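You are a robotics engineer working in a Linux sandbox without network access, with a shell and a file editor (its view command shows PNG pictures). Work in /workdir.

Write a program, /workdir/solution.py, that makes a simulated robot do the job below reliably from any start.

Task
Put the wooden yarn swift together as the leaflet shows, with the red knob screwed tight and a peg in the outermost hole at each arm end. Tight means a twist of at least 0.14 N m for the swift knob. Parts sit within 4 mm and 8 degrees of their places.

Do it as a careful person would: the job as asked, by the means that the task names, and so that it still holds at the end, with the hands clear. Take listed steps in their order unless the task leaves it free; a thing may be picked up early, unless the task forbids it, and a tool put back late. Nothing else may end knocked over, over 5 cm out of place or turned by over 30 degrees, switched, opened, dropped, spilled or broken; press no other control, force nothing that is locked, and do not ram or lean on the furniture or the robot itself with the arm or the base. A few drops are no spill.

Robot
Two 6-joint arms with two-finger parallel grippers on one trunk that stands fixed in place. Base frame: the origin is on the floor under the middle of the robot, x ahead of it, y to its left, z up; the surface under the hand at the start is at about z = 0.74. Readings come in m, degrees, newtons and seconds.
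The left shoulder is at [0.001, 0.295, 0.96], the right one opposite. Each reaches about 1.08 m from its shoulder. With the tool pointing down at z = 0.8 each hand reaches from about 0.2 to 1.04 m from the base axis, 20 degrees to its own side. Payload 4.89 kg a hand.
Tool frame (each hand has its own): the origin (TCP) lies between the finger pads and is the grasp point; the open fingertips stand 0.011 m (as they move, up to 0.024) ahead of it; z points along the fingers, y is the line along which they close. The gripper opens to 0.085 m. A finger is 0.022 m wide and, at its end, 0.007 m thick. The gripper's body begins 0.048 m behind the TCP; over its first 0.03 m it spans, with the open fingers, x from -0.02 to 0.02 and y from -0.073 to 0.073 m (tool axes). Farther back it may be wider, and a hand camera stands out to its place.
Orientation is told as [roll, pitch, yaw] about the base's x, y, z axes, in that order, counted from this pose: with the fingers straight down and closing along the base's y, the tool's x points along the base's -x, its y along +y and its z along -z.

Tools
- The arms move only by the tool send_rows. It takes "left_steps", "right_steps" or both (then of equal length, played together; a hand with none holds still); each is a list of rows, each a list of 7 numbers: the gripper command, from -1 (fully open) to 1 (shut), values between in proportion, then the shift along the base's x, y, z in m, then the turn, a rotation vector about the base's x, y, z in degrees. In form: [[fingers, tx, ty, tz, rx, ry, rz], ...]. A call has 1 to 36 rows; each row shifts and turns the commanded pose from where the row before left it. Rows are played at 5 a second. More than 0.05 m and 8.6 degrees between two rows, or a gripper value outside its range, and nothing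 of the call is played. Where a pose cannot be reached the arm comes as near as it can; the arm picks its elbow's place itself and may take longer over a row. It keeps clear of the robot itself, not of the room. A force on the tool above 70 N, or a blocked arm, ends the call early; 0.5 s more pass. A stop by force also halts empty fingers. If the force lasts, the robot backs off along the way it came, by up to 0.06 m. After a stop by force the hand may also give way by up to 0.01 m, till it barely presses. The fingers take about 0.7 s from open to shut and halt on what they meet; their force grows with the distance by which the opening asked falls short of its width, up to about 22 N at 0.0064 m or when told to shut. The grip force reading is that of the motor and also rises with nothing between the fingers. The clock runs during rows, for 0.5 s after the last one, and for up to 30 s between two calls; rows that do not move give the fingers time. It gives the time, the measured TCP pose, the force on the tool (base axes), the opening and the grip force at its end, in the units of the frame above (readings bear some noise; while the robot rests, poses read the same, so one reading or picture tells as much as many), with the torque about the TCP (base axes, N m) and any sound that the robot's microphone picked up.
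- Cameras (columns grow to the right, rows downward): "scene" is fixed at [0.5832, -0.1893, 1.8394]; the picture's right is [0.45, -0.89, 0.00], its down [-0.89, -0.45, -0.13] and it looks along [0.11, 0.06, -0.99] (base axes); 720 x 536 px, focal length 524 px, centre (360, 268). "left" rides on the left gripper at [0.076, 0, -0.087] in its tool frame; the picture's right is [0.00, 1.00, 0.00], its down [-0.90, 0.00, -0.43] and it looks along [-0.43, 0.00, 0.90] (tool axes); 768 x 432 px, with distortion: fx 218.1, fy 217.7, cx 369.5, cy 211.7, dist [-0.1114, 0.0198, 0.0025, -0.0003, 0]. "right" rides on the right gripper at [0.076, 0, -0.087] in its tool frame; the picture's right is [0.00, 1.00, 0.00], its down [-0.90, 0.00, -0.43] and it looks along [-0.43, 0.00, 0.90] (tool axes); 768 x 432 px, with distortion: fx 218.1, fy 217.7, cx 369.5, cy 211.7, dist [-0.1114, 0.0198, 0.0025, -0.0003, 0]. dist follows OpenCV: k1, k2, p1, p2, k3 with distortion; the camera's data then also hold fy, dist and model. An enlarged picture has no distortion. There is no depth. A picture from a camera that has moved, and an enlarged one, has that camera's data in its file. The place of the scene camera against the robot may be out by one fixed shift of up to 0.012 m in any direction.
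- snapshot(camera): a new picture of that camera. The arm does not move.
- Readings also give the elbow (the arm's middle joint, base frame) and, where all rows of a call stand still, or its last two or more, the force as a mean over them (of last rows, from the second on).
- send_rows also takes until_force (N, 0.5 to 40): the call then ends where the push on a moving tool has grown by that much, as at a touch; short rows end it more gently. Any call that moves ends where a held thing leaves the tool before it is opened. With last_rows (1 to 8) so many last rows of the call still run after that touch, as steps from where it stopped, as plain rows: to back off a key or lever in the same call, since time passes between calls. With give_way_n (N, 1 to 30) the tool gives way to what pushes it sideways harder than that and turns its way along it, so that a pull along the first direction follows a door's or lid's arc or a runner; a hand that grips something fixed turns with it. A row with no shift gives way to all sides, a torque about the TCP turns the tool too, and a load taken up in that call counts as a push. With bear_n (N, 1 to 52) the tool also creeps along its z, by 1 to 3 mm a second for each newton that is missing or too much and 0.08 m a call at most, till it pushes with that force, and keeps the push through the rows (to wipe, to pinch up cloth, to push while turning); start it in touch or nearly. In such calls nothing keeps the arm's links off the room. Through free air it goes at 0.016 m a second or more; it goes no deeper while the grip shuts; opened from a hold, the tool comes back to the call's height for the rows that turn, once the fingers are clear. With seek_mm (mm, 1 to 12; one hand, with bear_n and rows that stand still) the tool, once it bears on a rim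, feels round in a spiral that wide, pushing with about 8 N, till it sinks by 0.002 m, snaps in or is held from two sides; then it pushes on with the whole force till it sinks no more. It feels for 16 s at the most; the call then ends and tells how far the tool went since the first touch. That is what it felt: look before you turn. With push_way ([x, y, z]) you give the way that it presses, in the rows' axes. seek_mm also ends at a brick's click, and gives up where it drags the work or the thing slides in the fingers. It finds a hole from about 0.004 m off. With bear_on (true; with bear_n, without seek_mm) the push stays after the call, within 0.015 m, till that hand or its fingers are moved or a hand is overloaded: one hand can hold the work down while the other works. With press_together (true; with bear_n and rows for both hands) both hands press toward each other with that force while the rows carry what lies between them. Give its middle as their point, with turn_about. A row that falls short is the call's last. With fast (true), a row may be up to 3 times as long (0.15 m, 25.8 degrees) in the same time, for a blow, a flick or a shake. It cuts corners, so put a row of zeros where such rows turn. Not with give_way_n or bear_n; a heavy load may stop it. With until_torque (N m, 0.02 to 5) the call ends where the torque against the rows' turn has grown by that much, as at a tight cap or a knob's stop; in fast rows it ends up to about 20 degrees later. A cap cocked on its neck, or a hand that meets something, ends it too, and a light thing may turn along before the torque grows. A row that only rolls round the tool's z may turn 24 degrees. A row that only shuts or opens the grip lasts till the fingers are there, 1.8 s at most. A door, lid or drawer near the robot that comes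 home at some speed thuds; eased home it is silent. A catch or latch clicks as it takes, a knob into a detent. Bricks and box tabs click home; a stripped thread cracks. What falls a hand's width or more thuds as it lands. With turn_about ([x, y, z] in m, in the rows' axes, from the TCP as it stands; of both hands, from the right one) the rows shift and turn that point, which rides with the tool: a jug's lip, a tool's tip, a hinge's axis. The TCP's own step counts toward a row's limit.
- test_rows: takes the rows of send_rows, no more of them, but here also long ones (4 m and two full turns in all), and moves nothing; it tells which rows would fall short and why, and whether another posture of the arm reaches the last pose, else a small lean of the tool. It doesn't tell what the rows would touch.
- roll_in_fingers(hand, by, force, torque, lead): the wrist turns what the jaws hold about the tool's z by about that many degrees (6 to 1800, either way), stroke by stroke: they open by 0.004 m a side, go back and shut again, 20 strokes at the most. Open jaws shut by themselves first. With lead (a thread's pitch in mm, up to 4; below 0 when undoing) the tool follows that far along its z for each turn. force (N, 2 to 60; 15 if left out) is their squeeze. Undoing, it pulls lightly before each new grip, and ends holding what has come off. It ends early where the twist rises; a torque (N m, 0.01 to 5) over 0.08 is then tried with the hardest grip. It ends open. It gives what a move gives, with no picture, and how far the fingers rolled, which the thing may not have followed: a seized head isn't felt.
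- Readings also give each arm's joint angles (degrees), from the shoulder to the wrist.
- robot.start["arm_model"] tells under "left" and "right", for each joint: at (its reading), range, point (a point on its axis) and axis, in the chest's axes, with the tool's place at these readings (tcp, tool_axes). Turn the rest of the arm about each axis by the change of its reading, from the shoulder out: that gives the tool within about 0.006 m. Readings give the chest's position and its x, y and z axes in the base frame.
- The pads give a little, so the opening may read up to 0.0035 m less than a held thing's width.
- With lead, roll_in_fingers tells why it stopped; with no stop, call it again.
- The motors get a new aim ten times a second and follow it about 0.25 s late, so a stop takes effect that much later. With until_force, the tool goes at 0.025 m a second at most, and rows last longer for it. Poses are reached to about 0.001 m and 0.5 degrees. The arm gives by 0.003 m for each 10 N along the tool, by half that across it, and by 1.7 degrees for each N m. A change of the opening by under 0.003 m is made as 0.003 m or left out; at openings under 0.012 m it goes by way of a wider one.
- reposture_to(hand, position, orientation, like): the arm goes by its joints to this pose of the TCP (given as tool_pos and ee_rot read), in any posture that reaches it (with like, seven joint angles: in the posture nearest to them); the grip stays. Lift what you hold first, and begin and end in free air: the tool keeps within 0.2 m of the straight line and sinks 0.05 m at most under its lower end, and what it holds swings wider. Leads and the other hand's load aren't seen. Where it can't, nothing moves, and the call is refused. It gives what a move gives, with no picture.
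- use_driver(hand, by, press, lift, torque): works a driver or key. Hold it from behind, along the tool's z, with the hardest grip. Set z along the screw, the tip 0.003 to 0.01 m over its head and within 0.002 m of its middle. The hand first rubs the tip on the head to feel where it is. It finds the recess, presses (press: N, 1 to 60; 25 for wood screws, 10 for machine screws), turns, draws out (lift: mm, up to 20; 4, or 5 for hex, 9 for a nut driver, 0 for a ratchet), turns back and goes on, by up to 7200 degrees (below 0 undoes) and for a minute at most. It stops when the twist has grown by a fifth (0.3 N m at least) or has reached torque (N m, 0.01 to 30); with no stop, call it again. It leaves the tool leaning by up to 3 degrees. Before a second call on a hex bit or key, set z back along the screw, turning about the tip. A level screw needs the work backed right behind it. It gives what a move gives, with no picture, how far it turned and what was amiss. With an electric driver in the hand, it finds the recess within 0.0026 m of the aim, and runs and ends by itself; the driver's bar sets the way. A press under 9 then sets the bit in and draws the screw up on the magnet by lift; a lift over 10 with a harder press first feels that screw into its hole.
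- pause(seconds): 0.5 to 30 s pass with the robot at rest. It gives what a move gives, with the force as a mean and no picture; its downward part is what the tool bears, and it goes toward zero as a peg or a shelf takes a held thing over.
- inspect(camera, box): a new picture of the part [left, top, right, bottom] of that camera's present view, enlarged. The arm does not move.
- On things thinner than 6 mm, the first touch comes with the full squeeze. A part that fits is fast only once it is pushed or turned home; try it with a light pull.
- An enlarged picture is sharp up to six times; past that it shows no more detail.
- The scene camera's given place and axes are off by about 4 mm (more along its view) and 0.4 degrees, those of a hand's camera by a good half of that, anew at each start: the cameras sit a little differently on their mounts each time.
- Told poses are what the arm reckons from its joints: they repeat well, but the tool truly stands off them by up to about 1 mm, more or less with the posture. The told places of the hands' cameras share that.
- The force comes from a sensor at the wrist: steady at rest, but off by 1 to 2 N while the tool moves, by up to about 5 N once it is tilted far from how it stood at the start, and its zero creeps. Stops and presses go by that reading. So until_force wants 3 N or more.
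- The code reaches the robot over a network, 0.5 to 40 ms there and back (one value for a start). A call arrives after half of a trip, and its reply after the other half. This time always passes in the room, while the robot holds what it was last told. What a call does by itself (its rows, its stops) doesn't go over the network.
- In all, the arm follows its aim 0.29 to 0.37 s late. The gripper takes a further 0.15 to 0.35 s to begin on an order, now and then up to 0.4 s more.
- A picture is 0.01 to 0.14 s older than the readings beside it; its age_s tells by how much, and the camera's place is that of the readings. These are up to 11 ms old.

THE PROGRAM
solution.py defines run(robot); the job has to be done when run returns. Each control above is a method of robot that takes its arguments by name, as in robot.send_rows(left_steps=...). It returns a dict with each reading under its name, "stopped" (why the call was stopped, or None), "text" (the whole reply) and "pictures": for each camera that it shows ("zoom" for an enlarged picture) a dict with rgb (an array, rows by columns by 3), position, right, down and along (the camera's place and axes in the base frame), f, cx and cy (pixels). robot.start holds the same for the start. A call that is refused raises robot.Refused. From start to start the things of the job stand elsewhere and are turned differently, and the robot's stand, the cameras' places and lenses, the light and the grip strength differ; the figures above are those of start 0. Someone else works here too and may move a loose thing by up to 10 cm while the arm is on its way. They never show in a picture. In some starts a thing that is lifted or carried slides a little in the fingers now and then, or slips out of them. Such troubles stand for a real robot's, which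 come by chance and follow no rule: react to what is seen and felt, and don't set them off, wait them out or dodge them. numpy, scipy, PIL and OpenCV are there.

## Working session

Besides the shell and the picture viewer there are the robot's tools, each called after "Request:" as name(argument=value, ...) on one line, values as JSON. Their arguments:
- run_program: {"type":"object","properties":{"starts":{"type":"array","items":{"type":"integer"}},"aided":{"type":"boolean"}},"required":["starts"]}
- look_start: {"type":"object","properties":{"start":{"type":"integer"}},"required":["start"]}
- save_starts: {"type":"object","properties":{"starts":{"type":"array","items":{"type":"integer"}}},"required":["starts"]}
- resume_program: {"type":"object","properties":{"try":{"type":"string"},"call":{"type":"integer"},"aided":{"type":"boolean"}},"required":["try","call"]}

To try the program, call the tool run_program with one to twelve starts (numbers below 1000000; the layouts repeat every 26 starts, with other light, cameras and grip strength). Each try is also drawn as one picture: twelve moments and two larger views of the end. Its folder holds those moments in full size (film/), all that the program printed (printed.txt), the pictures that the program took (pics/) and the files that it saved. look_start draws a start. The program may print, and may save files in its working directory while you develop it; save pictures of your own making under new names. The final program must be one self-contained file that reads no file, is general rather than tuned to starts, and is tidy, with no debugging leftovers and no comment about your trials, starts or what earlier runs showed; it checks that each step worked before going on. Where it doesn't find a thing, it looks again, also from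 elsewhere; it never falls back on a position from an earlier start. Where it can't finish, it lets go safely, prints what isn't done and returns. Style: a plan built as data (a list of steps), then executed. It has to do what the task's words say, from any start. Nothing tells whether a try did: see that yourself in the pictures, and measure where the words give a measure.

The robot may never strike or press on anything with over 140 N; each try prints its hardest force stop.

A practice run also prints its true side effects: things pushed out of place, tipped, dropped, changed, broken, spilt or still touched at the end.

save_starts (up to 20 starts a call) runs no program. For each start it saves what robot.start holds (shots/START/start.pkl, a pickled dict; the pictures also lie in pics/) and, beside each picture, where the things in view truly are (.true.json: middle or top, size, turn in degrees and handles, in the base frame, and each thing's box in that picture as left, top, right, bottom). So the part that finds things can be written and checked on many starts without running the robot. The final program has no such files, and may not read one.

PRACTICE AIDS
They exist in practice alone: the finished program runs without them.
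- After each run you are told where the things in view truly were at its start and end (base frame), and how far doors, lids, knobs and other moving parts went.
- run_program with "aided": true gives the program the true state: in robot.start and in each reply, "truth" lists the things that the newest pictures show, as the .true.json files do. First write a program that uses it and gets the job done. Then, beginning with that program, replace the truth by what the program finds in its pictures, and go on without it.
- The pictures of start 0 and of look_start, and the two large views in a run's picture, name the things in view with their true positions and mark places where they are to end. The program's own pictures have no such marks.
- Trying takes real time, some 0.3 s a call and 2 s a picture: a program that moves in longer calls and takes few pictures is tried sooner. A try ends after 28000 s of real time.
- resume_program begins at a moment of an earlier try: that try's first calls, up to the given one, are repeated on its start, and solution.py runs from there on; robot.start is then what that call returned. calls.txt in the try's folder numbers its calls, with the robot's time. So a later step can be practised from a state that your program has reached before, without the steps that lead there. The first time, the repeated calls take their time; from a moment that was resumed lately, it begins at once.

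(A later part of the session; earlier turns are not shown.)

```bash
cd /workdir && cat src/c_vision.py src/d_map.py
```

```text
# ---------------------------------------------------------------- pictures

class View:
    """One picture, with the camera's true pose and the things that may block its sight."""

    def __init__(self, picture, mount=np.eye(4), blockers=()):
        axes = np.stack([picture["right"], picture["down"], picture["along"]], 1)
        self.told = pose_of(picture["position"], Rotation.from_matrix(axes).as_matrix())
        self.pose, self.blockers = self.told @ mount, list(blockers)
        self.focal = np.array([picture["f"], picture.get("fy", picture["f"])])
        self.centre = np.array([picture["cx"], picture["cy"]])
        self.distortion = picture.get("dist")
        self.rgb = np.asarray(picture["rgb"], np.float32)
        self.size = np.array(self.rgb.shape[1::-1])
        self.smoothed = {}

    @property
    def eye(self):
        return self.pose[:3, 3]

    def project(self, points, camera=None):
        seen = apply(inverse(self.pose if camera is None else camera), points)
        depth = np.maximum(seen[..., 2], 1e-3)
        x, y = seen[..., 0] / depth, seen[..., 1] / depth
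        if self.distortion is not None:
            k1, k2, p1, p2, k3 = self.distortion
            r2 = x * x + y * y
            gain = 1 + r2 * (k1 + r2 * (k2 + r2 * k3))
            x, y = (x * gain + 2 * p1 * x * y + p2 * (r2 + 2 * x * x),
                    y * gain + p1 * (r2 + 2 * y * y) + 2 * p2 * x * y)
        return np.stack([x, y], -1) * self.focal + self.centre

    def pixel_size(self, point):
        return max(apply(inverse(self.pose), point)[2], 0.03) / self.focal[0]

    def shows(self, points, others=()):
        pixels = self.project(points)
        shown = np.all((pixels > 3) & (pixels < self.size - 4), -1)
        for shape, pose in [*self.blockers, *others]:
            shown &= ~shape.hides(pose, points, self.eye)
        return shown

    def sample(self, pixels, blur):
        """The colours at the pixels, smoothed over about so many pixels."""
        blur = round(2 * max(blur, 0.5)) / 2
        if blur not in self.smoothed:
            self.smoothed[blur] = cv2.GaussianBlur(self.rgb, (0, 0), blur)
        flat = pixels.reshape(-1, 2).astype(np.float32)
        padded = np.pad(flat, ((0, 1024 - len(flat) % 1024), (0, 0))).reshape(-1, 1024, 2)
        colours = cv2.remap(self.smoothed[blur], padded, None, cv2.INTER_LINEAR, borderMode=cv2.BORDER_REPLICATE)
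        return colours.reshape(-1, 3)[:len(flat)].reshape(*pixels.shape[:-1], 3)

    def edges(self, shape, pose, others=()):
        """The edges of a thing that this picture shows, with their pixels and outward normals."""
        edges = shape.outline(pose, self.eye)
        edges = choose(edges, self.shows(apply(pose, edges.points), others))
        behind = apply(pose, edges.points + edges.outward * MM)
        behind += unit(behind - self.eye) * 0.25
        for other, place in others:
            backed = other.hides(place, behind, self.eye) & (edges.kinds != HOLE)
            edges = edges._replace(kinds=np.where(backed, ANY, edges.kinds))
        pixels = self.project(apply(pose, edges.points))
        ahead, outside = (self.project(apply(pose, edges.points + way * 0.1 * MM)) - pixels
                          for way in (edges.tangents, edges.outward))
        normals = unit(ahead[:, ::-1] * [1, -1])
        return edges, pixels, normals * np.where(np.sum(normals * outside, 1) < 0, -1, 1)[:, None]


def hues(rgb):
    """Log brightness, log red/green and log green/blue; light and shade hardly change the last two."""
    logs = np.log(rgb + 8)
    return np.stack([logs.mean(-1), logs[..., 0] - logs[..., 1], logs[..., 1] - logs[..., 2]], -1)


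def against_table(colours, seen):
    """Hues relative to those of the table top, which is the brightest common thing among the hues seen."""
    return colours - np.median(seen[seen[:, 0] > np.median(seen[:, 0]) - 0.2], 0)


def likeness(shape, colours):
    """How much some hues, relative to the table top, look like the stuff that a thing is made of."""
    light, red, yellow = np.moveaxis(colours, -1, 0)
    if shape is KNOB:
        return ramp(red, 0.6, 0.9) * ramp(red - yellow, 0.4, 0.7)
    if shape is SPACER:
        return ramp(light, -0.6, -1.0) * ramp(red, 0.05, 0.18) * ramp(red, 0.7, 0.5) * ramp(yellow, 0.45, 0.3)
    if shape is WASHER:
        return ramp(yellow, 0.55, 0.85) * ramp(yellow - red, 0.2, 0.45)
    if shape is PEG:
        return ramp(light, -0.55, -0.3) * ramp(yellow, 0.12, 0.25) * ramp(red, 0.5, 0.35)
    if shape is RACK:
        return ramp(yellow, 0.25, 0.4) * ramp(yellow - red, -0.05, 0.1)
    return ramp(red, 0.3, 0.45) * ramp(red, 1.1, 0.9) * ramp(yellow - red, 0.1, 0.0) * ramp(light, -2.0, -1.7)


def contrast(inner, outer, kinds):
    """How well the colours on the two sides of edges suit their kinds, from 0 to 1."""
    step = hues(outer) - hues(inner)
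    strength = np.where(kinds == ANY, np.linalg.norm(step * [1, 2, 2], axis=-1) * 0.8,
                        np.maximum(np.sum(step * CHANGE[kinds], -1), 0))
    return strength / (strength + 0.3)


def group_weights(edges):
    """Weights that keep long edges from outvoting small features."""
    _, index, counts = np.unique(edges.groups, return_inverse=True, return_counts=True)
    weights = counts[index] ** -0.5
    return weights / weights.sum()


def outlines(views, shape, pose, count, others=()):
    """For each picture that shows a thing: the picture, some of the edges, their normals and the size of a pixel."""
    found = []
    for view in views:
        edges, _, normals = view.edges(shape, pose, others)
        if len(normals) >= 12:
            pick = np.linspace(0, len(normals) - 1, min(len(normals), count)).astype(int)
            found.append((view, choose(edges, pick), normals[pick], view.pixel_size(pose[:3, 3])))
    return found


def either_side(view, points, normals, width):
    """The colours so many pixels inside and outside of edge points."""
    pixels = view.project(points)
    return [view.sample(pixels + side * width * normals, 0.6 * width) for side in (-1, 1)]


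def search(views, shape, pose, reach, turn_reach=0.0, others=()):
    """The best match among poses shifted in the thing's own x and y and turned about its z."""
    sights = outlines(views, shape, pose, 240, others)
    if not sights:
        return pose
    reach = np.broadcast_to(reach, 2)
    step = max(min(pixel for *_, pixel in sights), np.sqrt(reach.prod()) / 12)
    radius = max(np.linalg.norm(edges.points[:, :2], axis=1).max() for _, edges, *_ in sights)
    turns = np.linspace(-turn_reach, turn_reach, 2 * int(np.ceil(np.radians(turn_reach) * radius / step / 1.5)) + 1)
    xs, ys = (np.linspace(-r, r, 2 * int(np.ceil(r / step)) + 1) for r in reach)
    shifts = np.array([(x, y, 0) for x in xs for y in ys])
    scores = np.zeros((len(turns), len(shifts)))
    for (view, edges, normals, pixel), (row, yaw) in itertools.product(sights, enumerate(turns)):
        points = apply(pose, edges.points @ turn(UP * yaw).T + shifts[:, None])
        inner, outer = either_side(view, points, normals, max(1.2, step / pixel))
        scores[row] += contrast(inner, outer, edges.kinds) @ group_weights(edges)
    row, column = np.unravel_index(scores.argmax(), scores.shape)
    return pose @ level(*shifts[column], turns[row])


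Matches = namedtuple("Matches", "edges normals pixels offsets strengths")


def match(view, shape, pose, window, others=(), sharp=False):
    """For each edge point, the picture's edge within so many pixels along its normal."""
    edges, pixels, normals = view.edges(shape, pose, others)
    offsets = np.linspace(-window, window, 21)
    width = max(1.2, window / 4)
    tangents = normals[:, None, ::-1] * [1, -1]
    line = pixels[:, None] + offsets[:, None] * normals[:, None]
    inner, outer = (np.mean([view.sample(line + side * width * normals[:, None] + t * tangents, 0.6 * width)
                             for t in (-1.5, 0, 1.5)], 0) for side in (-1, 1))
    kinds = edges.kinds[:, None]
    suited = contrast(inner, outer, kinds * 0 + ANY if sharp else kinds)
    response = suited / (1 - suited)
    if sharp:
        step = outer - inner
        response = np.where(kinds == HOLE, step @ (1.07, -0.93, 0.07), np.linalg.norm(step, axis=-1))
    best = np.argmax(response * np.exp(-0.3 * (offsets / window) ** 2), 1)
    rows, inside = np.arange(len(best)), np.clip(best, 1, len(offsets) - 2)
    before, peak, after = (response[rows, inside + k] for k in (-1, 0, 1))
    vertex = np.clip(0.5 * (before - after) / np.minimum(before - 2 * peak + after, -1e-6), -1, 1)
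    found = offsets[inside] + vertex * (offsets[1] - offsets[0])
    return Matches(edges, normals, pixels + found[:, None] * normals, found, suited[rows, best] * (best == inside))


def misfit(view, matches, pose, camera=None):
    """The distances in pixels between a thing's edges and their matches."""
    return np.sum((view.project(apply(pose, matches.edges.points), camera) - matches.pixels) * matches.normals, 1)


def solve(gaps, values, all_matches, window):
    """Robust Gauss-Newton: shrink gaps(values), with a unit prior that draws the values to zero."""
    trust = np.concatenate([40 * m.strengths ** 2 * group_weights(m.edges) for m in all_matches])
    for softness in np.geomspace(window, window / 3, 5):
        now = gaps(values)
        slopes = np.stack([(gaps(values + step) - now) / 1e-3 for step in np.eye(len(values)) * 1e-3], 1)
        weighted = slopes.T * trust / (1 + (now / softness) ** 2) ** 2
        values = values - np.linalg.solve(weighted @ slopes + np.eye(len(values)), weighted @ now + values)
    return values


def windows(view, pose, play):
    """Ever narrower search windows in pixels, from the play of a first guess down."""
    widest = max(4.0, play / view.pixel_size(pose[:3, 3]))
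    return list(zip(np.geomspace(widest, 3.0, 4), [False] * 4)) + [(3.0, True), (2.5, True)]


Fit = namedtuple("Fit", "pose score marks")


def marks_of(views, shape, pose, others=()):
    """The share of edge points that the pictures confirm, in all and for each group of edges."""
    hits, groups = [], []
    for view in views:
        slack = max(1.2, 0.35 * MM / view.pixel_size(pose[:3, 3]))
        both = [match(view, shape, pose, 2.5 * slack, others, sharp) for sharp in (False, True)]
        hits.append(np.max([(np.abs(m.offsets) < slack) * ramp(m.strengths, 0.1, 0.28) for m in both], 0))
        groups.append(both[0].edges.groups)
    hits, groups = np.concatenate(hits), np.concatenate(groups)
    marks = {str(name): hits[groups == name].mean() for name in set(groups) if np.sum(groups == name) >= 8}
    return Fit(pose, float(np.mean(list(marks.values()))) if marks else 0.0, marks)


def refine(views, shape, guess, spread, play=2 * MM, others=(), prior=None):
    """Fit a pose to the pictures. It may leave the prior by about the spread (shifts in mm, turns)."""
    prior = guess if prior is None else prior
    scale = np.array(spread, float) * [MM, MM, MM, 1, 1, 1]
    free = scale > 0
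    offset = inverse(prior) @ guess
    start = np.concatenate([offset[:3, 3], turn_between(np.eye(3), offset[:3, :3])])
    values = start[free] / scale[free]

    def placed(numbers):
        step = np.zeros(6)
        step[free] = numbers * scale[free]
        return nudge(prior, step)

    for stage in zip(*(windows(view, guess, play) for view in views)):
        found = [(view, match(view, shape, placed(values), window, others, sharp))
                 for view, (window, sharp) in zip(views, stage)]
        found = [(view, matches) for view, matches in found if len(matches.pixels) >= 8]
        if not found:
            return Fit(guess, 0.0, {})
        values = solve(lambda v: np.concatenate([misfit(view, matches, placed(v)) for view, matches in found]),
                       values, [matches for _, matches in found], max(window for window, _ in stage))
    return marks_of(views, shape, placed(values), others)


def locate(views, shape, guess, reach, turn_reach=0.0, height=0.5, others=()):
    """Find a thing that stands level near a guess; its height may be off by so many millimetres."""
    rough = search(views, shape, guess, reach, turn_reach, others)
    return refine(views, shape, rough, (6, 6, height, 0, 0, turn_reach), max(2 * MM, np.max(reach) / 6), others)


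def calibrate(views, shape, guess, others):
    """The error of a camera's mount, and the pose of a level bar that its pictures show."""
    scale = np.array([3 * MM] * 3 + [0.3] * 3 + [10 * MM, 10 * MM, 3 * MM, 2.0])

    def poses(numbers):
        step = numbers * scale
        return nudge(np.eye(4), step[:6]), guess @ level(*step[6:])

    def gaps(numbers):
        mount, pose = poses(numbers)
        return np.concatenate([misfit(view, matches, pose, view.told @ mount) for view, matches in zip(views, found)])

    alone = [max((locate([view], shape, raised(guess, lift), 10 * MM, 2, 3, others) for lift in (0, 5 * MM, -5 * MM)),
                 key=lambda fit: fit.score) for view in views]
    found = [match(view, shape, fit.pose, 3.0, others, True) for view, fit in zip(views, alone)]
    found = [matches._replace(strengths=matches.strengths * fit.score ** 2) for matches, fit in zip(found, alone)]
    values = np.zeros(10)
    for window in (60, 20, 6):
        values = solve(gaps, values, found, window)
    for window in (4.0, 3.0, 2.5):
        mount, pose = poses(values)
        for view in views:
            view.pose = view.told @ mount
        found = [match(view, shape, pose, window, others, True) for view in views]
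        values = solve(gaps, values, found, window)
    return poses(values)[0], [marks_of([view], shape, pose, others) for view in views]


# ---------------------------------------------------------------- the table from above

class TableMap:
    """The table as wide pictures show it, redrawn from above, in colours relative to its top."""

    CELL = 2.5 * MM
    CORNER, CELLS = np.array([0.42, -0.92]), (360, 600)

    def __init__(self, views):
        self.views = views
        self.grid = np.moveaxis(np.indices(self.CELLS), 0, -1) * self.CELL + self.CORNER
        self.hues = self.colours(TABLE + 15 * MM)
        self.top = self.find_top()

    def colours(self, height):
        """The hues at a height; each cell takes them from the nearest camera that sees it."""
        points = np.dstack([self.grid, np.full(self.CELLS, height)]).reshape(-1, 3)
        merged, nearest = np.full((len(points), 3), [-3.0, 0, 0]), np.full(len(points), np.inf)
        for view in self.views:
            distance = np.where(view.shows(points), np.linalg.norm(points - view.eye, axis=1), np.inf)
            colours = hues(view.sample(view.project(points), 0.8))
            colours = against_table(colours, colours[distance < 1.25 * distance.min()])
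            merged[distance < nearest] = colours[distance < nearest]
            nearest = np.minimum(nearest, distance)
        return merged.reshape(*self.CELLS, 3).astype(np.float32)

    def find_top(self):
        """The table's front, right and left edge, as the x of the first and the y of the others."""
        light, red, yellow = np.moveaxis(self.colours(TABLE), -1, 0)
        plain = (light > -0.6) & (np.abs(red) < 0.17) & (np.abs(yellow) < 0.22)
        front = np.argmax(plain.mean(1) > 0.5 * plain.mean(1).max())
        across = np.flatnonzero(plain[front:front + 100].mean(0) > 0.5)
        return self.grid[front, 0, 0], self.grid[0, across[0], 1], self.grid[0, across[-1], 1]

    def inside(self, points):
        """How far points lie inside the table's edges."""
        front, right, left = self.top
        return np.min([points[..., 0] - front, points[..., 1] - right, left - points[..., 1]], 0)

    def patches(self, shape, count, size=None, taken=()):
        """Level poses where a patch of a thing's colour and size stands out, the best first."""
        cells = np.dstack([self.grid, np.full(self.CELLS, TABLE + 10 * MM)])
        mask = likeness(shape, self.hues) * (self.inside(self.grid) > -5 * MM)
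        for other, pose in taken:
            mask = mask * (other.distance(pose, cells) > 4 * MM)
        length, width = (int(side / self.CELL) // 2 * 2 + 1 for side in (shape.size[:2] if size is None else size))
        rim = 5 if min(length, width) > 20 else 4
        inside, ends, sides = np.zeros((3, length + 2 * rim + 4, width + 2 * rim + 8), np.float32)
        inside[rim + 3:-rim - 3, rim + 5:-rim - 5] = 1
        ends[:rim, rim + 4:-rim - 4] = ends[-rim:, rim + 4:-rim - 4] = 1
        sides[rim:-rim, :rim] = sides[rim:-rim, -rim:] = 1
        template = inside / inside.sum() - 0.3 * ends / ends.sum() - 0.6 * sides / sides.sum()
        span = int(np.hypot(*template.shape)) // 2 * 2 + 1
        best, yaws = np.full(self.CELLS, -1.0), np.zeros(self.CELLS)
        for yaw in [0] if length == width else range(0, 180, 3):
            spin = cv2.getRotationMatrix2D(tuple((np.array(template.shape[::-1]) - 1) / 2), yaw, 1)
            spin[:, 2] += (span - np.array(template.shape[::-1])) / 2
            score = cv2.filter2D(mask.astype(np.float32), -1, cv2.warpAffine(template, spin, (span, span)))
            yaws[score > best], best = yaw, np.maximum(best, score)
        found = []
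        while len(found) < count and best.max() > 0.3:
            cell = np.unravel_index(best.argmax(), best.shape)
            pose = level(*self.grid[cell], TABLE, yaws[cell])
            found.append(pose)
            local = np.abs((self.grid - pose[:2, 3]) @ pose[:2, :2])
            best[np.all(local < np.array([length * 0.6, width * 0.9]) * self.CELL, -1)] = -1
        return found

    def views_of(self, pose):
        """The pictures taken from near enough a place to show it well."""
        distances = np.array([np.linalg.norm(view.eye - pose[:3, 3]) for view in self.views])
        return [view for view, distance in zip(self.views, distances) if distance < 1.12 * distances.min()]

    def find_leaflet(self, scene):
        """The leaflet stands somewhere at the back and faces the robot."""
        fits = []
        for x, y in itertools.product((1.04, 0.96, 1.12, 1.2), (-0.16, -0.32, 0.0)):
            rough = search([scene, *self.views], LEAFLET, level(x, y, TABLE), (0.04, 0.08), 12)
            near, far = (locate(views, LEAFLET, rough, 20 * MM, 2, height=3) for views in (self.views, [scene]))
            fits.append(Fit(near.pose if apart(near.pose, far.pose) < 0.03 else far.pose,
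                            (near.score + far.score) / 2, {}))
            if fits[-1].score > 0.75:
                break
        return max(fits, key=lambda fit: fit.score)
```

```bash
cd /workdir && cat src/e_hand.py src/f_bench.py
```

```text
# ---------------------------------------------------------------- the hands

DOWN = np.diag([-1.0, 1.0, -1.0])
WIDEST = 85 * MM


def tool_pose(position, yaw=0.0, lean=0.0):
    """The tool pointing down and leaning toward the yaw; its camera is on the side away from the yaw."""
    return pose_of(position, turn(UP * yaw) @ turn((0, -lean, 0)) @ DOWN)


class Hand:
    """One arm with its gripper and camera. It keeps track of the pose it was told and of what it holds."""

    def __init__(self, robot, name):
        self.robot, self.name = robot, name
        model = robot.start["arm_model"][name]
        points, axes = np.array(model["point"]), np.array(model["axis"])
        self.base = points[0] + robot.start["chest position"]
        self.sideways = (points[5] - points[0]) @ axes[1]
        self.span = np.linalg.norm(np.cross(np.diff(points[[1, 3, 4]], axis=0), axes[1]), axis=1).sum()
        self.wrist = abs((points[6] - points[5]) @ axes[5])
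        self.length = abs((model["tcp"] - points[5]) @ axes[6])
        self.offset = np.zeros(3)
        self.read(robot.start)
        self.aim, self.opening = self.pose, WIDEST
        self.lens = View(robot.start["pictures"][name])
        self.camera, self.mount = inverse(self.pose) @ self.lens.told, np.eye(4)
        self.held, self.hold, self.idle_push = None, None, 0.0

    def read(self, reply):
        angles = reply[f"{self.name}_ee_rot"]
        self.pose = pose_of(reply[f"{self.name}_tool_pos"] + self.offset,
                            Rotation.from_euler("xyz", angles, degrees=True).as_matrix() @ DOWN)
        self.width = reply[f"{self.name}_width"]
        self.push = reply[f"{self.name}_force"][2]
        self.twist = reply[f"{self.name}_torque"][2]

    def correct(self, mount, shift):
        """Take over how the camera sits on its mount and how far the arm's reckoning is out."""
        self.mount, self.offset = mount, self.offset + shift
        self.pose, self.aim = shifted(self.pose, shift), shifted(self.aim, shift)

    def bones(self, pose):
        """For a tool pose: the arm's heading, the axis of the middle wrist joint, and where the forearm ends."""
        centre = pose[:3, 3] - self.length * pose[:3, 2] - self.base
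        heading = bearing(centre) - np.degrees(np.arcsin(np.clip(self.sideways / np.hypot(*centre[:2]), -1, 1)))
        across = along(heading + 90)
        outward = unit(np.cross(pose[:3, 2], across))
        return heading, outward, centre - self.sideways * across - self.wrist * outward

    def posture(self, pose):
        """For a tool pose: the share of its span that the arm needs, its heading and the tool's spin from that."""
        heading, outward, joint = self.bones(pose)
        return np.linalg.norm(joint) / self.span, heading, bearing(-outward @ pose[:3, :2])

    def hulls(self, pose, opening):
        """Balls (x, y, z and radius) that cover the gripper, and balls that cover wrist and forearm."""
        gripper = gripper_hull(opening)
        gripper[:, :3] = apply(pose, gripper[:, :3])
        heading, _, joint = self.bones(pose)
        across = along(heading + 90)
        elbow = (joint + unit(np.cross(joint, across)) * np.sqrt(max(self.span ** 2 - joint @ joint, 0))) / 2
        links = np.vstack([np.linspace(joint, joint + self.sideways * across, 4), np.linspace(joint, elbow, 9)])
        return gripper, np.insert(links + self.base, 3, 62 * MM, axis=1)

    def strain(self, pose):
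        """How awkward a pose is for the arm; infinite where it is out of reach."""
        stretch, _, spin = self.posture(pose)
        if not 0.4 < stretch < 0.994 or abs(spin) > 170 or slant(pose) < 120:
            return np.inf
        return 3 * ramp(stretch, 0.95, 0.994) ** 2 + (spin / 170) ** 2

    def drawn_in(self, pose):
        """The pose, brought toward the arm's base as far as is needed to reach it."""
        while self.posture(pose)[0] > 0.996:
            pose = shifted(pose, along(self.posture(pose)[1]) * -MM)
        return pose

    def between(self, start, end, pace, turn_pace=8):
        """Poses on the way from one pose to another; the wrist never turns through its dead angle."""
        ends = []
        for pose in (start, end):
            _, heading, spin = self.posture(pose)
            lean = turn_between(turn(UP * (heading + spin)) @ DOWN, pose[:3, :3])
            ends.append(np.concatenate([pose[:3, 3], lean, [heading + spin]]))
        change = ends[1] - ends[0]
        count = max(np.linalg.norm(change[:3]) / pace, (np.linalg.norm(change[3:6]) + abs(change[6])) / turn_pace, 1)
        return [pose_of(v[:3], turn(v[3:6]) @ turn(UP * v[6]) @ DOWN)
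                for v in np.linspace(*ends, int(np.ceil(count)) + 1)[1:]]

    def play(self, poses, **options):
        """Send the rows that lead through the poses. Returns why the arm stopped early, if it did."""
        fingers = 1 - 2 * self.opening / WIDEST
        for first in range(0, len(poses), 36):
            path = [self.aim, *poses[first:first + 36]]
            rows = [[float(value) for value in (fingers, *(b - a)[:3, 3], *turn_between(a[:3, :3], b[:3, :3]))]
                    for a, b in zip(path, path[1:])]
            reply = self.robot.send_rows(**{f"{self.name}_steps": rows}, **options)
            self.read(reply)
            astray = np.linalg.norm((self.pose - path[-1])[:3, 3]) > 2.5 * MM
            self.aim = self.pose if reply["stopped"] or astray else path[-1]
            self.check_hold()
            if reply["stopped"]:
                return reply["stopped"]
        return None

    def check_hold(self):
        if self.held and self.width < self.held.shape.width_in(self.hold) - 7 * MM:
            lost, self.held = self.held, None
            lost.pose = self.pose @ self.hold
            raise lost.doubt("slipped out of the fingers")

    def move(self, *targets, pace=40 * MM):
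        """Go through free air and come to rest."""
        for way in (targets, targets[-1:]):
            stops = [self.aim, *way]
            path = [self.drawn_in(pose) for a, b in zip(stops, stops[1:]) for pose in self.between(a, b, pace)]
            stopped = self.play(path + path[-1:] * 2)
            if stopped:
                break
            if np.linalg.norm((self.pose - path[-1])[:3, 3]) < 2.5 * MM:
                return
        raise Trouble(f"the {self.name} hand did not get where it was sent ({stopped})")

    def sink(self, height, pace, force=4.0):
        """Go slowly straight down until the TCP is at a height, or to a touch. Returns whether there was one."""
        target = raised(self.aim, height - self.aim[2, 3])
        return self.play(self.between(self.aim, target, pace), until_force=force) is not None

    def press(self, poses, force, **options):
        """Go through some poses while pressing straight down."""
        return self.play(poses, bear_n=max(1.0, float(force + self.idle_push)), push_way=[0, 0, -1], **options)

    def roll(self, angle):
        """Turn what stands between the fingers, stroke by stroke. Returns whether it began to resist."""
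        reply = self.robot.roll_in_fingers(hand=self.name, by=angle, force=15, torque=0.07, lead=PITCH / MM)
        self.read(reply)
        self.aim, self.opening = self.pose, self.width
        return reply["stopped"] is not None

    def swing(self, axis, angle, step):
        """Poses that turn the tool clockwise about an upright line through a point."""
        centre = pose_of(axis)
        return [centre @ level(0, 0, 0, -yaw) @ inverse(centre) @ self.aim
                for yaw in np.linspace(0, angle, round(abs(angle) / step) + 1)]

    def settle(self, target, point=(0, 0, 0), play=0.4 * MM):
        """Put a point of the tool right where a pose has it. Coming from one side makes the joints' friction repeat."""
        aside = UP * 5 * MM + along(self.posture(target)[1] + 90) * 2.5 * MM
        for gain in (1, 1, 0.7, 0.5):
            self.aim = shifted(self.aim, gain * (apply(self.pose, point) - apply(self.aim, point)))
            self.play([shifted(target, aside * share) for share in (1, 1, 1, 0.5, 0, 0)])
            if np.linalg.norm((apply(self.pose, point) - apply(target, point))[:2]) < play:
                break
        self.aim, self.idle_push = raised(self.aim, (self.pose - self.aim)[2, 3]), self.push

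    def set_opening(self, opening):
        self.opening = min(opening, WIDEST)
        self.play([self.aim])

    def view(self, picture):
        view = View({**picture, "position": picture["position"] + self.offset}, self.mount)
        view.tool = view.told @ inverse(self.camera)
        view.blockers.append((gripper_shape(self.width), view.tool))
        return view

    def overview(self):
        return self.view(self.robot.snapshot(camera=self.name)["pictures"][self.name])

    def close_up(self, points):
        """An enlarged picture of the region round some points."""
        pixels = self.lens.project(points, self.pose @ self.camera @ self.mount)
        low, high = np.clip(pixels.min(0), 0, self.lens.size), np.clip(pixels.max(0), 0, self.lens.size)
        half = np.minimum(np.maximum((high - low) / 2 + 6, (64, 36)), self.lens.size / 2)
        middle = np.clip((low + high) / 2, half, self.lens.size - half)
        box = [int(round(value)) for value in (*(middle - half), *(middle + half))]
        return self.view(self.robot.inspect(camera=self.name, box=box)["pictures"]["zoom"])


# ---------------------------------------------------------------- what is where

class Thing:
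    """A part or a fixture. Once it is doubted, its pose only tells where it was last."""

    def __init__(self, name, shape, pose=None):
        self.name, self.shape, self.pose = name, shape, pose
        self.taken_from, self.seat = [], None
        self.seated, self.racked, self.doubted = False, False, False

    def doubt(self, what):
        """Have the thing looked for anew. Returns the trouble to raise."""
        self.seated, self.doubted = False, True
        return Trouble(f"the {self.name} {what}")

    def settle_at(self, pose):
        self.pose, self.seated, self.doubted = pose, True, False

    @property
    def known(self):
        return self.pose is not None and not self.doubted

    @property
    def flat(self):
        """Whether it lies on the table, the right way up."""
        return slant(self.pose) < 3 and abs(self.pose[2, 3] - TABLE) < 3 * MM

    @property
    def tumbled(self):
        return slant(self.pose) > (4 if self.shape is WASHER else 10 if self.shape.round else 45)


def twins(shape, pose):
    """The poses in which a thing looks the same as in this one and is gripped along a level line."""
    poses = [pose @ level(0, 0, 0, yaw) for yaw in range(0, 360, 10 if shape.round else 180)]
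    return [twin for twin in poses if abs(twin[2, 1]) < 0.15 or not shape.round]


def middle_of(shape, pose, margin=0.0):
    """Points round the part of a thing that a close-up has to show."""
    half = np.minimum(shape.size[:2] / 2, 0.11 if shape is RACK else 0.03) + margin
    return apply(pose, list(itertools.product((-half[0], half[0]), (-half[1], half[1]), (0, shape.height))))


class Bench:
    """The table, the things on it and the room between them."""

    def __init__(self):
        kit = [("rack", RACK), ("lower arm", LOWER_ARM), ("upper arm", UPPER_ARM), ("cross foot", CROSS_FOOT),
               ("pin foot", PIN_FOOT), ("knob", KNOB), ("spacer", SPACER), ("leaflet", LEAFLET)]
        self.things = [Thing(*entry) for entry in kit + [("washer", WASHER)] * 2 + [("peg", PEG)] * 4]
        self.map = None

    def one(self, shape):
        return next(thing for thing in self.things if thing.shape is shape)

    def besides(self, *left_out):
        """Shape and pose of each thing whose place is known, except these."""
        return [(thing.shape, thing.pose) for thing in self.things if thing.known and thing not in left_out]

    def near(self, pose, *left_out):
        """The things that may show beside or in front of something at a pose."""
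        return [(shape, place) for shape, place in self.besides(*left_out) if shape.distance(place, pose[:3, 3]) < 0.13]

    def shift(self, things, old, new):
        """Things that move as one went from an old pose to a new one."""
        for thing in things:
            thing.pose = new @ inverse(old) @ thing.pose

    def swift(self):
        return [thing for thing in self.things if thing.seated]

    def rotor(self):
        """The arms and the pegs in them."""
        return [thing for thing in self.swift() if thing.shape in (LOWER_ARM, UPPER_ARM, PEG)]

    def gap(self, balls, *left_out):
        """The least distance between some balls and the things."""
        middle = balls[:, :3].mean(0)
        extent = np.linalg.norm(balls[:, :3] - middle, axis=1).max() + 0.1
        return min([0.05] + [np.min(shape.distance(pose, balls[:, :3]) - balls[:, 3])
                             for shape, pose in self.besides(*left_out) if shape.distance(pose, middle) < extent])

    def room(self, hand, tool, opening, *left_out):
        """How near an arm and its gripper come to anything. The fingertips may go right down to the table."""
        gripper, links = hand.hulls(tool, opening)
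        balls = np.vstack([gripper, links])
        above = balls[:, 2] - balls[:, 3] - TABLE
        if above.min() <= 0:
            return 0.0
        return min(self.gap(gripper, *left_out), self.gap(links, *left_out), above[balls[:, 3] > 0].min() - 5 * MM)

    def room_for(self, thing, pose):
        """How near a carried thing comes to anything else."""
        points = apply(pose, thing.shape.hull())
        return min(self.gap(np.pad(points, ((0, 0), (0, 1))), thing), points[:, 2].min() - TABLE)


# ---------------------------------------------------------------- ways to grip

HOVER = 45 * MM
DRAWN_BACK = pose_of((0, 0, -70 * MM))

# The tool's pose in the thing's axes, the opening of the fingers on it, and how awkward that is.
Grip = namedtuple("Grip", "tool width cost")

# The height at which the pads meet a thing, how far the fingertips reach below that, and the least height of the tips.
PADS = {SPACER: (14, 9, 3), KNOB: (15, 8, 3), WASHER: (1.5, 3, -4), PEG: (74, 23.5, 0)}

# How far the tool may lean either way in a grip that puts a round thing on the swift.
LEANS = {SPACER: (-35, 35), KNOB: (0, 0), WASHER: (-10, 10), PEG: (0, 35)}


def pitched_grip(shape, lean, pads, offset=0.0):
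    """A grip across the thing's y, with the tool leaning about the line along which the fingers close."""
    height, depth, lowest = np.array(pads) * MM
    slope = np.radians(abs(lean))
    depth = min(depth, (height - lowest - 11 * MM * np.sin(slope)) / np.cos(slope))
    tool = nudge(tool_pose((offset, 0, height), 0, lean), (0, 0, depth - reach_of_fingers(shape.size[1]), 0, 0, 0))
    return Grip(tool, shape.size[1], abs(lean) / 12)


def tumbled_grips(shape, pose):
    """Grips on a round thing that lies tilted, on its side or on its head: across it, or else on its two ends."""
    height, depth = PADS[shape][0], -1.5 if shape is WASHER else 6
    heights = (70, 50, 30, 85) if shape is PEG else [height]
    for at, way, lean in itertools.product(heights, (0, 180), (0, 20, -20, 35, -35, -45, -55)):
        point = apply(pose, UP * at * MM)
        grip = pitched_grip(shape, lean, ((point[2] - TABLE) / MM, depth, 0.8))
        if at > 60 or shape is not PEG or lean == 0:
            yield grip._replace(tool=inverse(pose) @ level(*point[:2], TABLE, yaw_of(pose) + way) @ grip.tool,
                                cost=grip.cost + abs(at - height) / 15)
    if shape in (SPACER, KNOB) and abs(slant(pose) - 90) < 10:
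        middle = apply(pose, shape.middle)
        grip = pitched_grip(Shape(shape.size[[0, 2, 1]] / MM), 0, (0, 4, -10))
        for way in (90, 270):
            yield grip._replace(tool=inverse(pose) @ level(*middle, yaw_of(pose) + way) @ grip.tool, cost=4)


def bar_grips(shape, ways):
    """Grips on an upright bar, each so far from its middle and with so much lean."""
    pads = (shape.height / MM / 2 + 2, shape.height / MM / 2 - 2, 3)
    return [pitched_grip(shape, lean, pads, offset * MM) for offset, lean in ways]


def rolled_grips(shape, quarters):
    """A grip from above on either half of a bar that lies rolled by so many quarter turns; the camera is outermost."""
    box = Shape((shape.size[[0, 2, 1]] if quarters % 2 else shape.size) / MM)
    frame, (grip,) = box.posed(shape.middle, turn((-90 * quarters, 0, 0))), bar_grips(box, [(-38, 0)])
    return [grip._replace(tool=frame @ level(0, 0, 0, yaw) @ grip.tool) for yaw in (0, 180)]


def grips_of(thing, loose):
    """The grips with which a thing can be put on the swift or, if loose, merely be moved."""
    shape = thing.shape
    if thing.tumbled and shape is WASHER and apply(thing.pose, shape.hull())[:, 2].min() < TABLE + 10 * MM:
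        return []
    if thing.tumbled:
        return list(tumbled_grips(shape, thing.pose)) if shape.round else rolled_grips(shape, quarters_of(thing.pose))
    if shape is WASHER and not thing.racked:
        return [pitched_grip(shape, 0, (1.5, -1.5, 0))]
    if shape.round:
        least, most = LEANS[shape] if not loose or shape in (WASHER, PEG) else (-55, 35)
        return [pitched_grip(shape, lean, PADS[shape]) for lean in (0, 10, -10, 18, -18, 26, -26, 35, -35, -45, -55)
                if least <= lean <= most]
    return bar_grips(shape, [(35, 0), (35, 12), (35, -12)] + [(-38, 0), (-38, 15), (-38, 28), (38, -28)] * loose)


def presses_on(shape):
    """Ways to set both fingertips on top of a bar, so as to slide it."""
    opening = 60 * MM
    for lean, twist in itertools.product((0, 18, 32, -32, -45, -55), (0, 12, -12)):
        tool = tool_pose((0, 0, 0), 90 + twist, lean)
        corner = apply(tool, (np.sign(lean) * 11 * MM, 0, reach_of_fingers(opening) + MM))
        yield Grip(shifted(tool, UP * shape.height - corner), opening, abs(lean) / 20 + abs(twist) / 12)


Stance = namedtuple("Stance", "cost pose opening")


def best_stance(bench, hand, thing, poses, tool, width, lift=HOVER):
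    """Of several poses for a thing, the one where the hand has most reach and room, and the opening to use."""
    strains = [hand.strain(pose @ tool) + hand.strain(raised(pose @ tool, lift)) for pose in poses]
    best = Stance(np.inf, None, None)
    for index in np.argsort(strains):
        if strains[index] >= best.cost:
            break
        low = poses[index] @ tool
        for margin in np.array([7, 4.5, 2.5]) * MM:
            opening = width + 2 * margin
            room = min(bench.room(hand, raised(low, height), gap, thing)
                       for height, gap in ((1.4 * MM, width), (0, opening), (0.02, opening), (0.045, opening)))
            cost = strains[index] + 6 * ramp(min(room, margin), 7 * MM, 0) ** 2 + ramp(room, 15 * MM, 0)
            if room > 1.5 * MM and cost < best.cost:
                best = Stance(cost, poses[index], opening)
            if room > margin:
                break
    return best


def meeting_pose(shape, tools):
    """Where in the air two hands can best grip a bar at once, given each one's tool pose in the bar's axes."""
    def cost(pose):
        first, second = (np.vstack(hand.hulls(pose @ tool, WIDEST)) for hand, tool in tools.items())
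        gap = np.min(np.linalg.norm(first[:, None, :3] - second[:, :3], axis=-1) - first[:, 3:] - second[:, 3])
        strain = sum(hand.strain(pose @ tool) + hand.strain(pose @ tool @ DRAWN_BACK) for hand, tool in tools.items())
        return strain - 15 * pose[0, 3] + 100 * (gap < 25 * MM)

    ahead, up = np.array([1, 0, 0]), unit(sum(tool[:3, 2] for tool in tools.values()) * (0, -1, -1))
    rotation = np.stack([ahead, np.cross(up, ahead), up])
    return min((shape.posed((x, 0, TABLE + 0.21), turn(UP * yaw) @ rotation)
                for x in (0.7, 0.65, 0.6, 0.55) for yaw in range(0, 360, 15)), key=cost)


# ---------------------------------------------------------------- where to build

# How many of the bars are on the swift by the time that a part is picked up; for other things, all of them.
BARS_BEFORE = {PIN_FOOT: 0, CROSS_FOOT: 1, SPACER: 2, LOWER_ARM: 2, UPPER_ARM: 3}


def footprint_gap(shape, pose, points):
    """The distance, seen from above, from points to a thing."""
    if shape.round:
        return np.linalg.norm(points[..., :2] - apply(pose, shape.middle)[:2], axis=-1) - shape.size[0] / 2
    local = (points[..., :2] - pose[:2, 3]) @ pose[:2, :2]
    if shape is LEAFLET:
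        local = local - (LEAFLET.size[0] / 2, 0)
    return np.linalg.norm(np.maximum(np.abs(local) - shape.size[:2] / 2, 0), axis=-1)


def spine(shape, places, yaw=0.0):
    """For places (x, y, yaw), points along the middle line of a thing that lies there."""
    half = (shape.size[0] - shape.size[1]) / 2 + 6 * MM * (not shape.round)
    angles = np.radians(places[:, 2] + yaw)
    steps = np.linspace(-half, half, 1 + int(half / 0.012))
    return places[:, None, :2] + steps[:, None] * np.stack([np.cos(angles), np.sin(angles)], 1)[:, None]


def overreach(hand, points, reach):
    """How much farther than so far from the arm's base some points lie."""
    return np.linalg.norm(points[..., :2] - hand.base[:2], axis=-1) - reach


def places_on(bench, step, yaws):
    front, right, left = bench.map.top
    return np.array(list(itertools.product(np.arange(front, front + 0.42, step), np.arange(right, left, step), yaws)))


def choose_site(bench, hands):
    """The best spots to build on, each with the loose things that would be in the way there."""
    foot, rack = bench.one(PIN_FOOT), bench.one(RACK)
    places = np.vstack([[*foot.pose[:2, 3], yaw_of(foot.pose)], places_on(bench, 0.01, np.arange(0, 180, 7.5))])
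    far = np.max([overreach(hand, places, 0.85) for hand in hands], 0)
    moved = (np.arange(len(places)) > 0)[far < 0.035]
    places, far = places[far < 0.035], far[far < 0.035]
    bars = [(shape, spine(shape, places, yaw)) for shape, yaw in YAWS.items()]
    pegger = min(hands, key=lambda hand: overreach(hand, rack.pose[:3, 3], 0))
    farthest = np.max([overreach(pegger, points, 0.90).max(1) for _, points in bars[2:]], 0)
    inside = np.min([bench.map.inside(points).min(1) - shape.size[1] / 2 for shape, points in bars[:2]], 0)
    costs = 1.0 * moved + 2 * ramp(far, 0, 0.035) ** 2 + 3 * ramp(farthest, 0, 0.13) + 2 * ramp(inside, 0.05, 0.01) ** 2
    costs += ramp(np.min([bench.map.inside(points).min(1) for _, points in bars[2:]], 0), 0.04, -0.04)
    costs[(farthest > 0.13) | (inside < 0.008)] = np.inf
    blocked = {}
    for thing in (thing for thing in bench.things if thing is not foot and not thing.racked):
        gap = np.min([footprint_gap(thing.shape, thing.pose, points).min(1) - shape.size[1] / 2
                      for shape, points in bars[:BARS_BEFORE.get(thing.shape)]], 0)
        least = 0.03 if thing.shape in (RACK, LEAFLET) else 0.018
        crowding = 1.5 * ramp(gap, least + 0.035, least) ** 2
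        blocked[thing] = gap < least
        costs += np.where(blocked[thing], np.inf if thing.shape in (RACK, LEAFLET) else 4 - thing.shape.round, crowding)
    return [(level(*places[i, :2], TABLE, places[i, 2]), [thing for thing in blocked if blocked[thing][i]])
            for i in np.argsort(costs)[:400:10] if np.isfinite(costs[i])]


def outline_at(site, thing):
    """The bars of the swift that a loose thing has to keep out of the way of."""
    bars = list(YAWS.items())[:BARS_BEFORE.get(thing.shape)]
    return [] if site is None else [(shape, site @ level(0, 0, 0, yaw)) for shape, yaw in bars]


def free_spots(bench, hands, thing, kept_free):
    """Places to put a thing down, away from other things and from what is kept free, the handiest first."""
    shape = thing.shape
    places = places_on(bench, 0.015, [0] if shape.round else np.arange(0, 180, 10))
    places = places[np.min([overreach(hand, places, 0.86) for hand in hands], 0) < 0]
    points, half = spine(shape, places), shape.size[1:].max() / 2 if shape.round else shape.size[1] / 2
    gap = np.min([footprint_gap(*other, points).min(1) for other in bench.besides(thing) + kept_free], 0) - half
    inside = bench.map.inside(points).min(1) - half
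    costs = 3 * ramp(gap, 0.06, 0.02) ** 2 + 2 * ramp(inside, 0.06, 0.01) ** 2 \
        + 3 * np.linalg.norm(places[:, :2] - thing.pose[:2, 3], axis=1)
    costs[(gap < 0.02) | (inside < 0.01)] = np.inf
    return [level(*places[i, :2], TABLE, places[i, 2]) for i in np.argsort(costs)[:60:6] if np.isfinite(costs[i])]


def slides_of(bench, hands, thing):
    """Straight shifts that bring a far bar near, the best first, each with the things that lie in its way."""
    shape, found = thing.shape, []
    for way, length in itertools.product(range(100, 270, 10), np.arange(0.02, 0.25, 0.01)):
        places = np.array([[*(thing.pose[:3, 3] + along(way) * step)[:2], yaw_of(thing.pose)]
                           for step in np.arange(0.01, length + MM, 0.01)])
        far = min(overreach(hand, places[-1], 0.89) for hand in hands)
        if far < 0.025:
            gaps = {other: footprint_gap(other.shape, other.pose, spine(shape, places)).min() - shape.size[1] / 2
                    for other in bench.things if other.known and other is not thing and not other.racked}
            blockers = [other for other, gap in gaps.items() if gap < 8 * MM]
            if not any(other.seated or other.shape in (RACK, LEAFLET) for other in blockers):
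                crowding = sum(ramp(gap, 0.03, 8 * MM) for gap in gaps.values())
                cost = 10 * length + ramp(far, 0, 0.025) + crowding + 2 * len(blockers)
                found.append((cost, along(way) * length, blockers))
    return [entry[1:] for entry in sorted(found, key=lambda entry: entry[0])]


def drags_of(bench, washer):
    """Straight shifts that take a washer out to the open table without running it into anything, the best first."""
    middle, found = apply(washer.pose, WASHER.middle), []
    for way in range(0, 360, 15):
        for length in np.arange(0.01, 0.11, 0.01):
            shift = along(way) * length
            if bench.room_for(washer, shifted(washer.pose, shift + UP * 2 * MM)) <= 0:
                break
            gap = min(bench.map.inside(middle + shift),
                      *(footprint_gap(*other, middle + shift) for other in bench.besides(washer)))
            if gap > 20 * MM and length > 25 * MM:
                found.append((10 * length + ramp(gap, 40 * MM, 20 * MM), shift))
    return [shift for _, shift in sorted(found, key=lambda entry: entry[0])[:30]]
```

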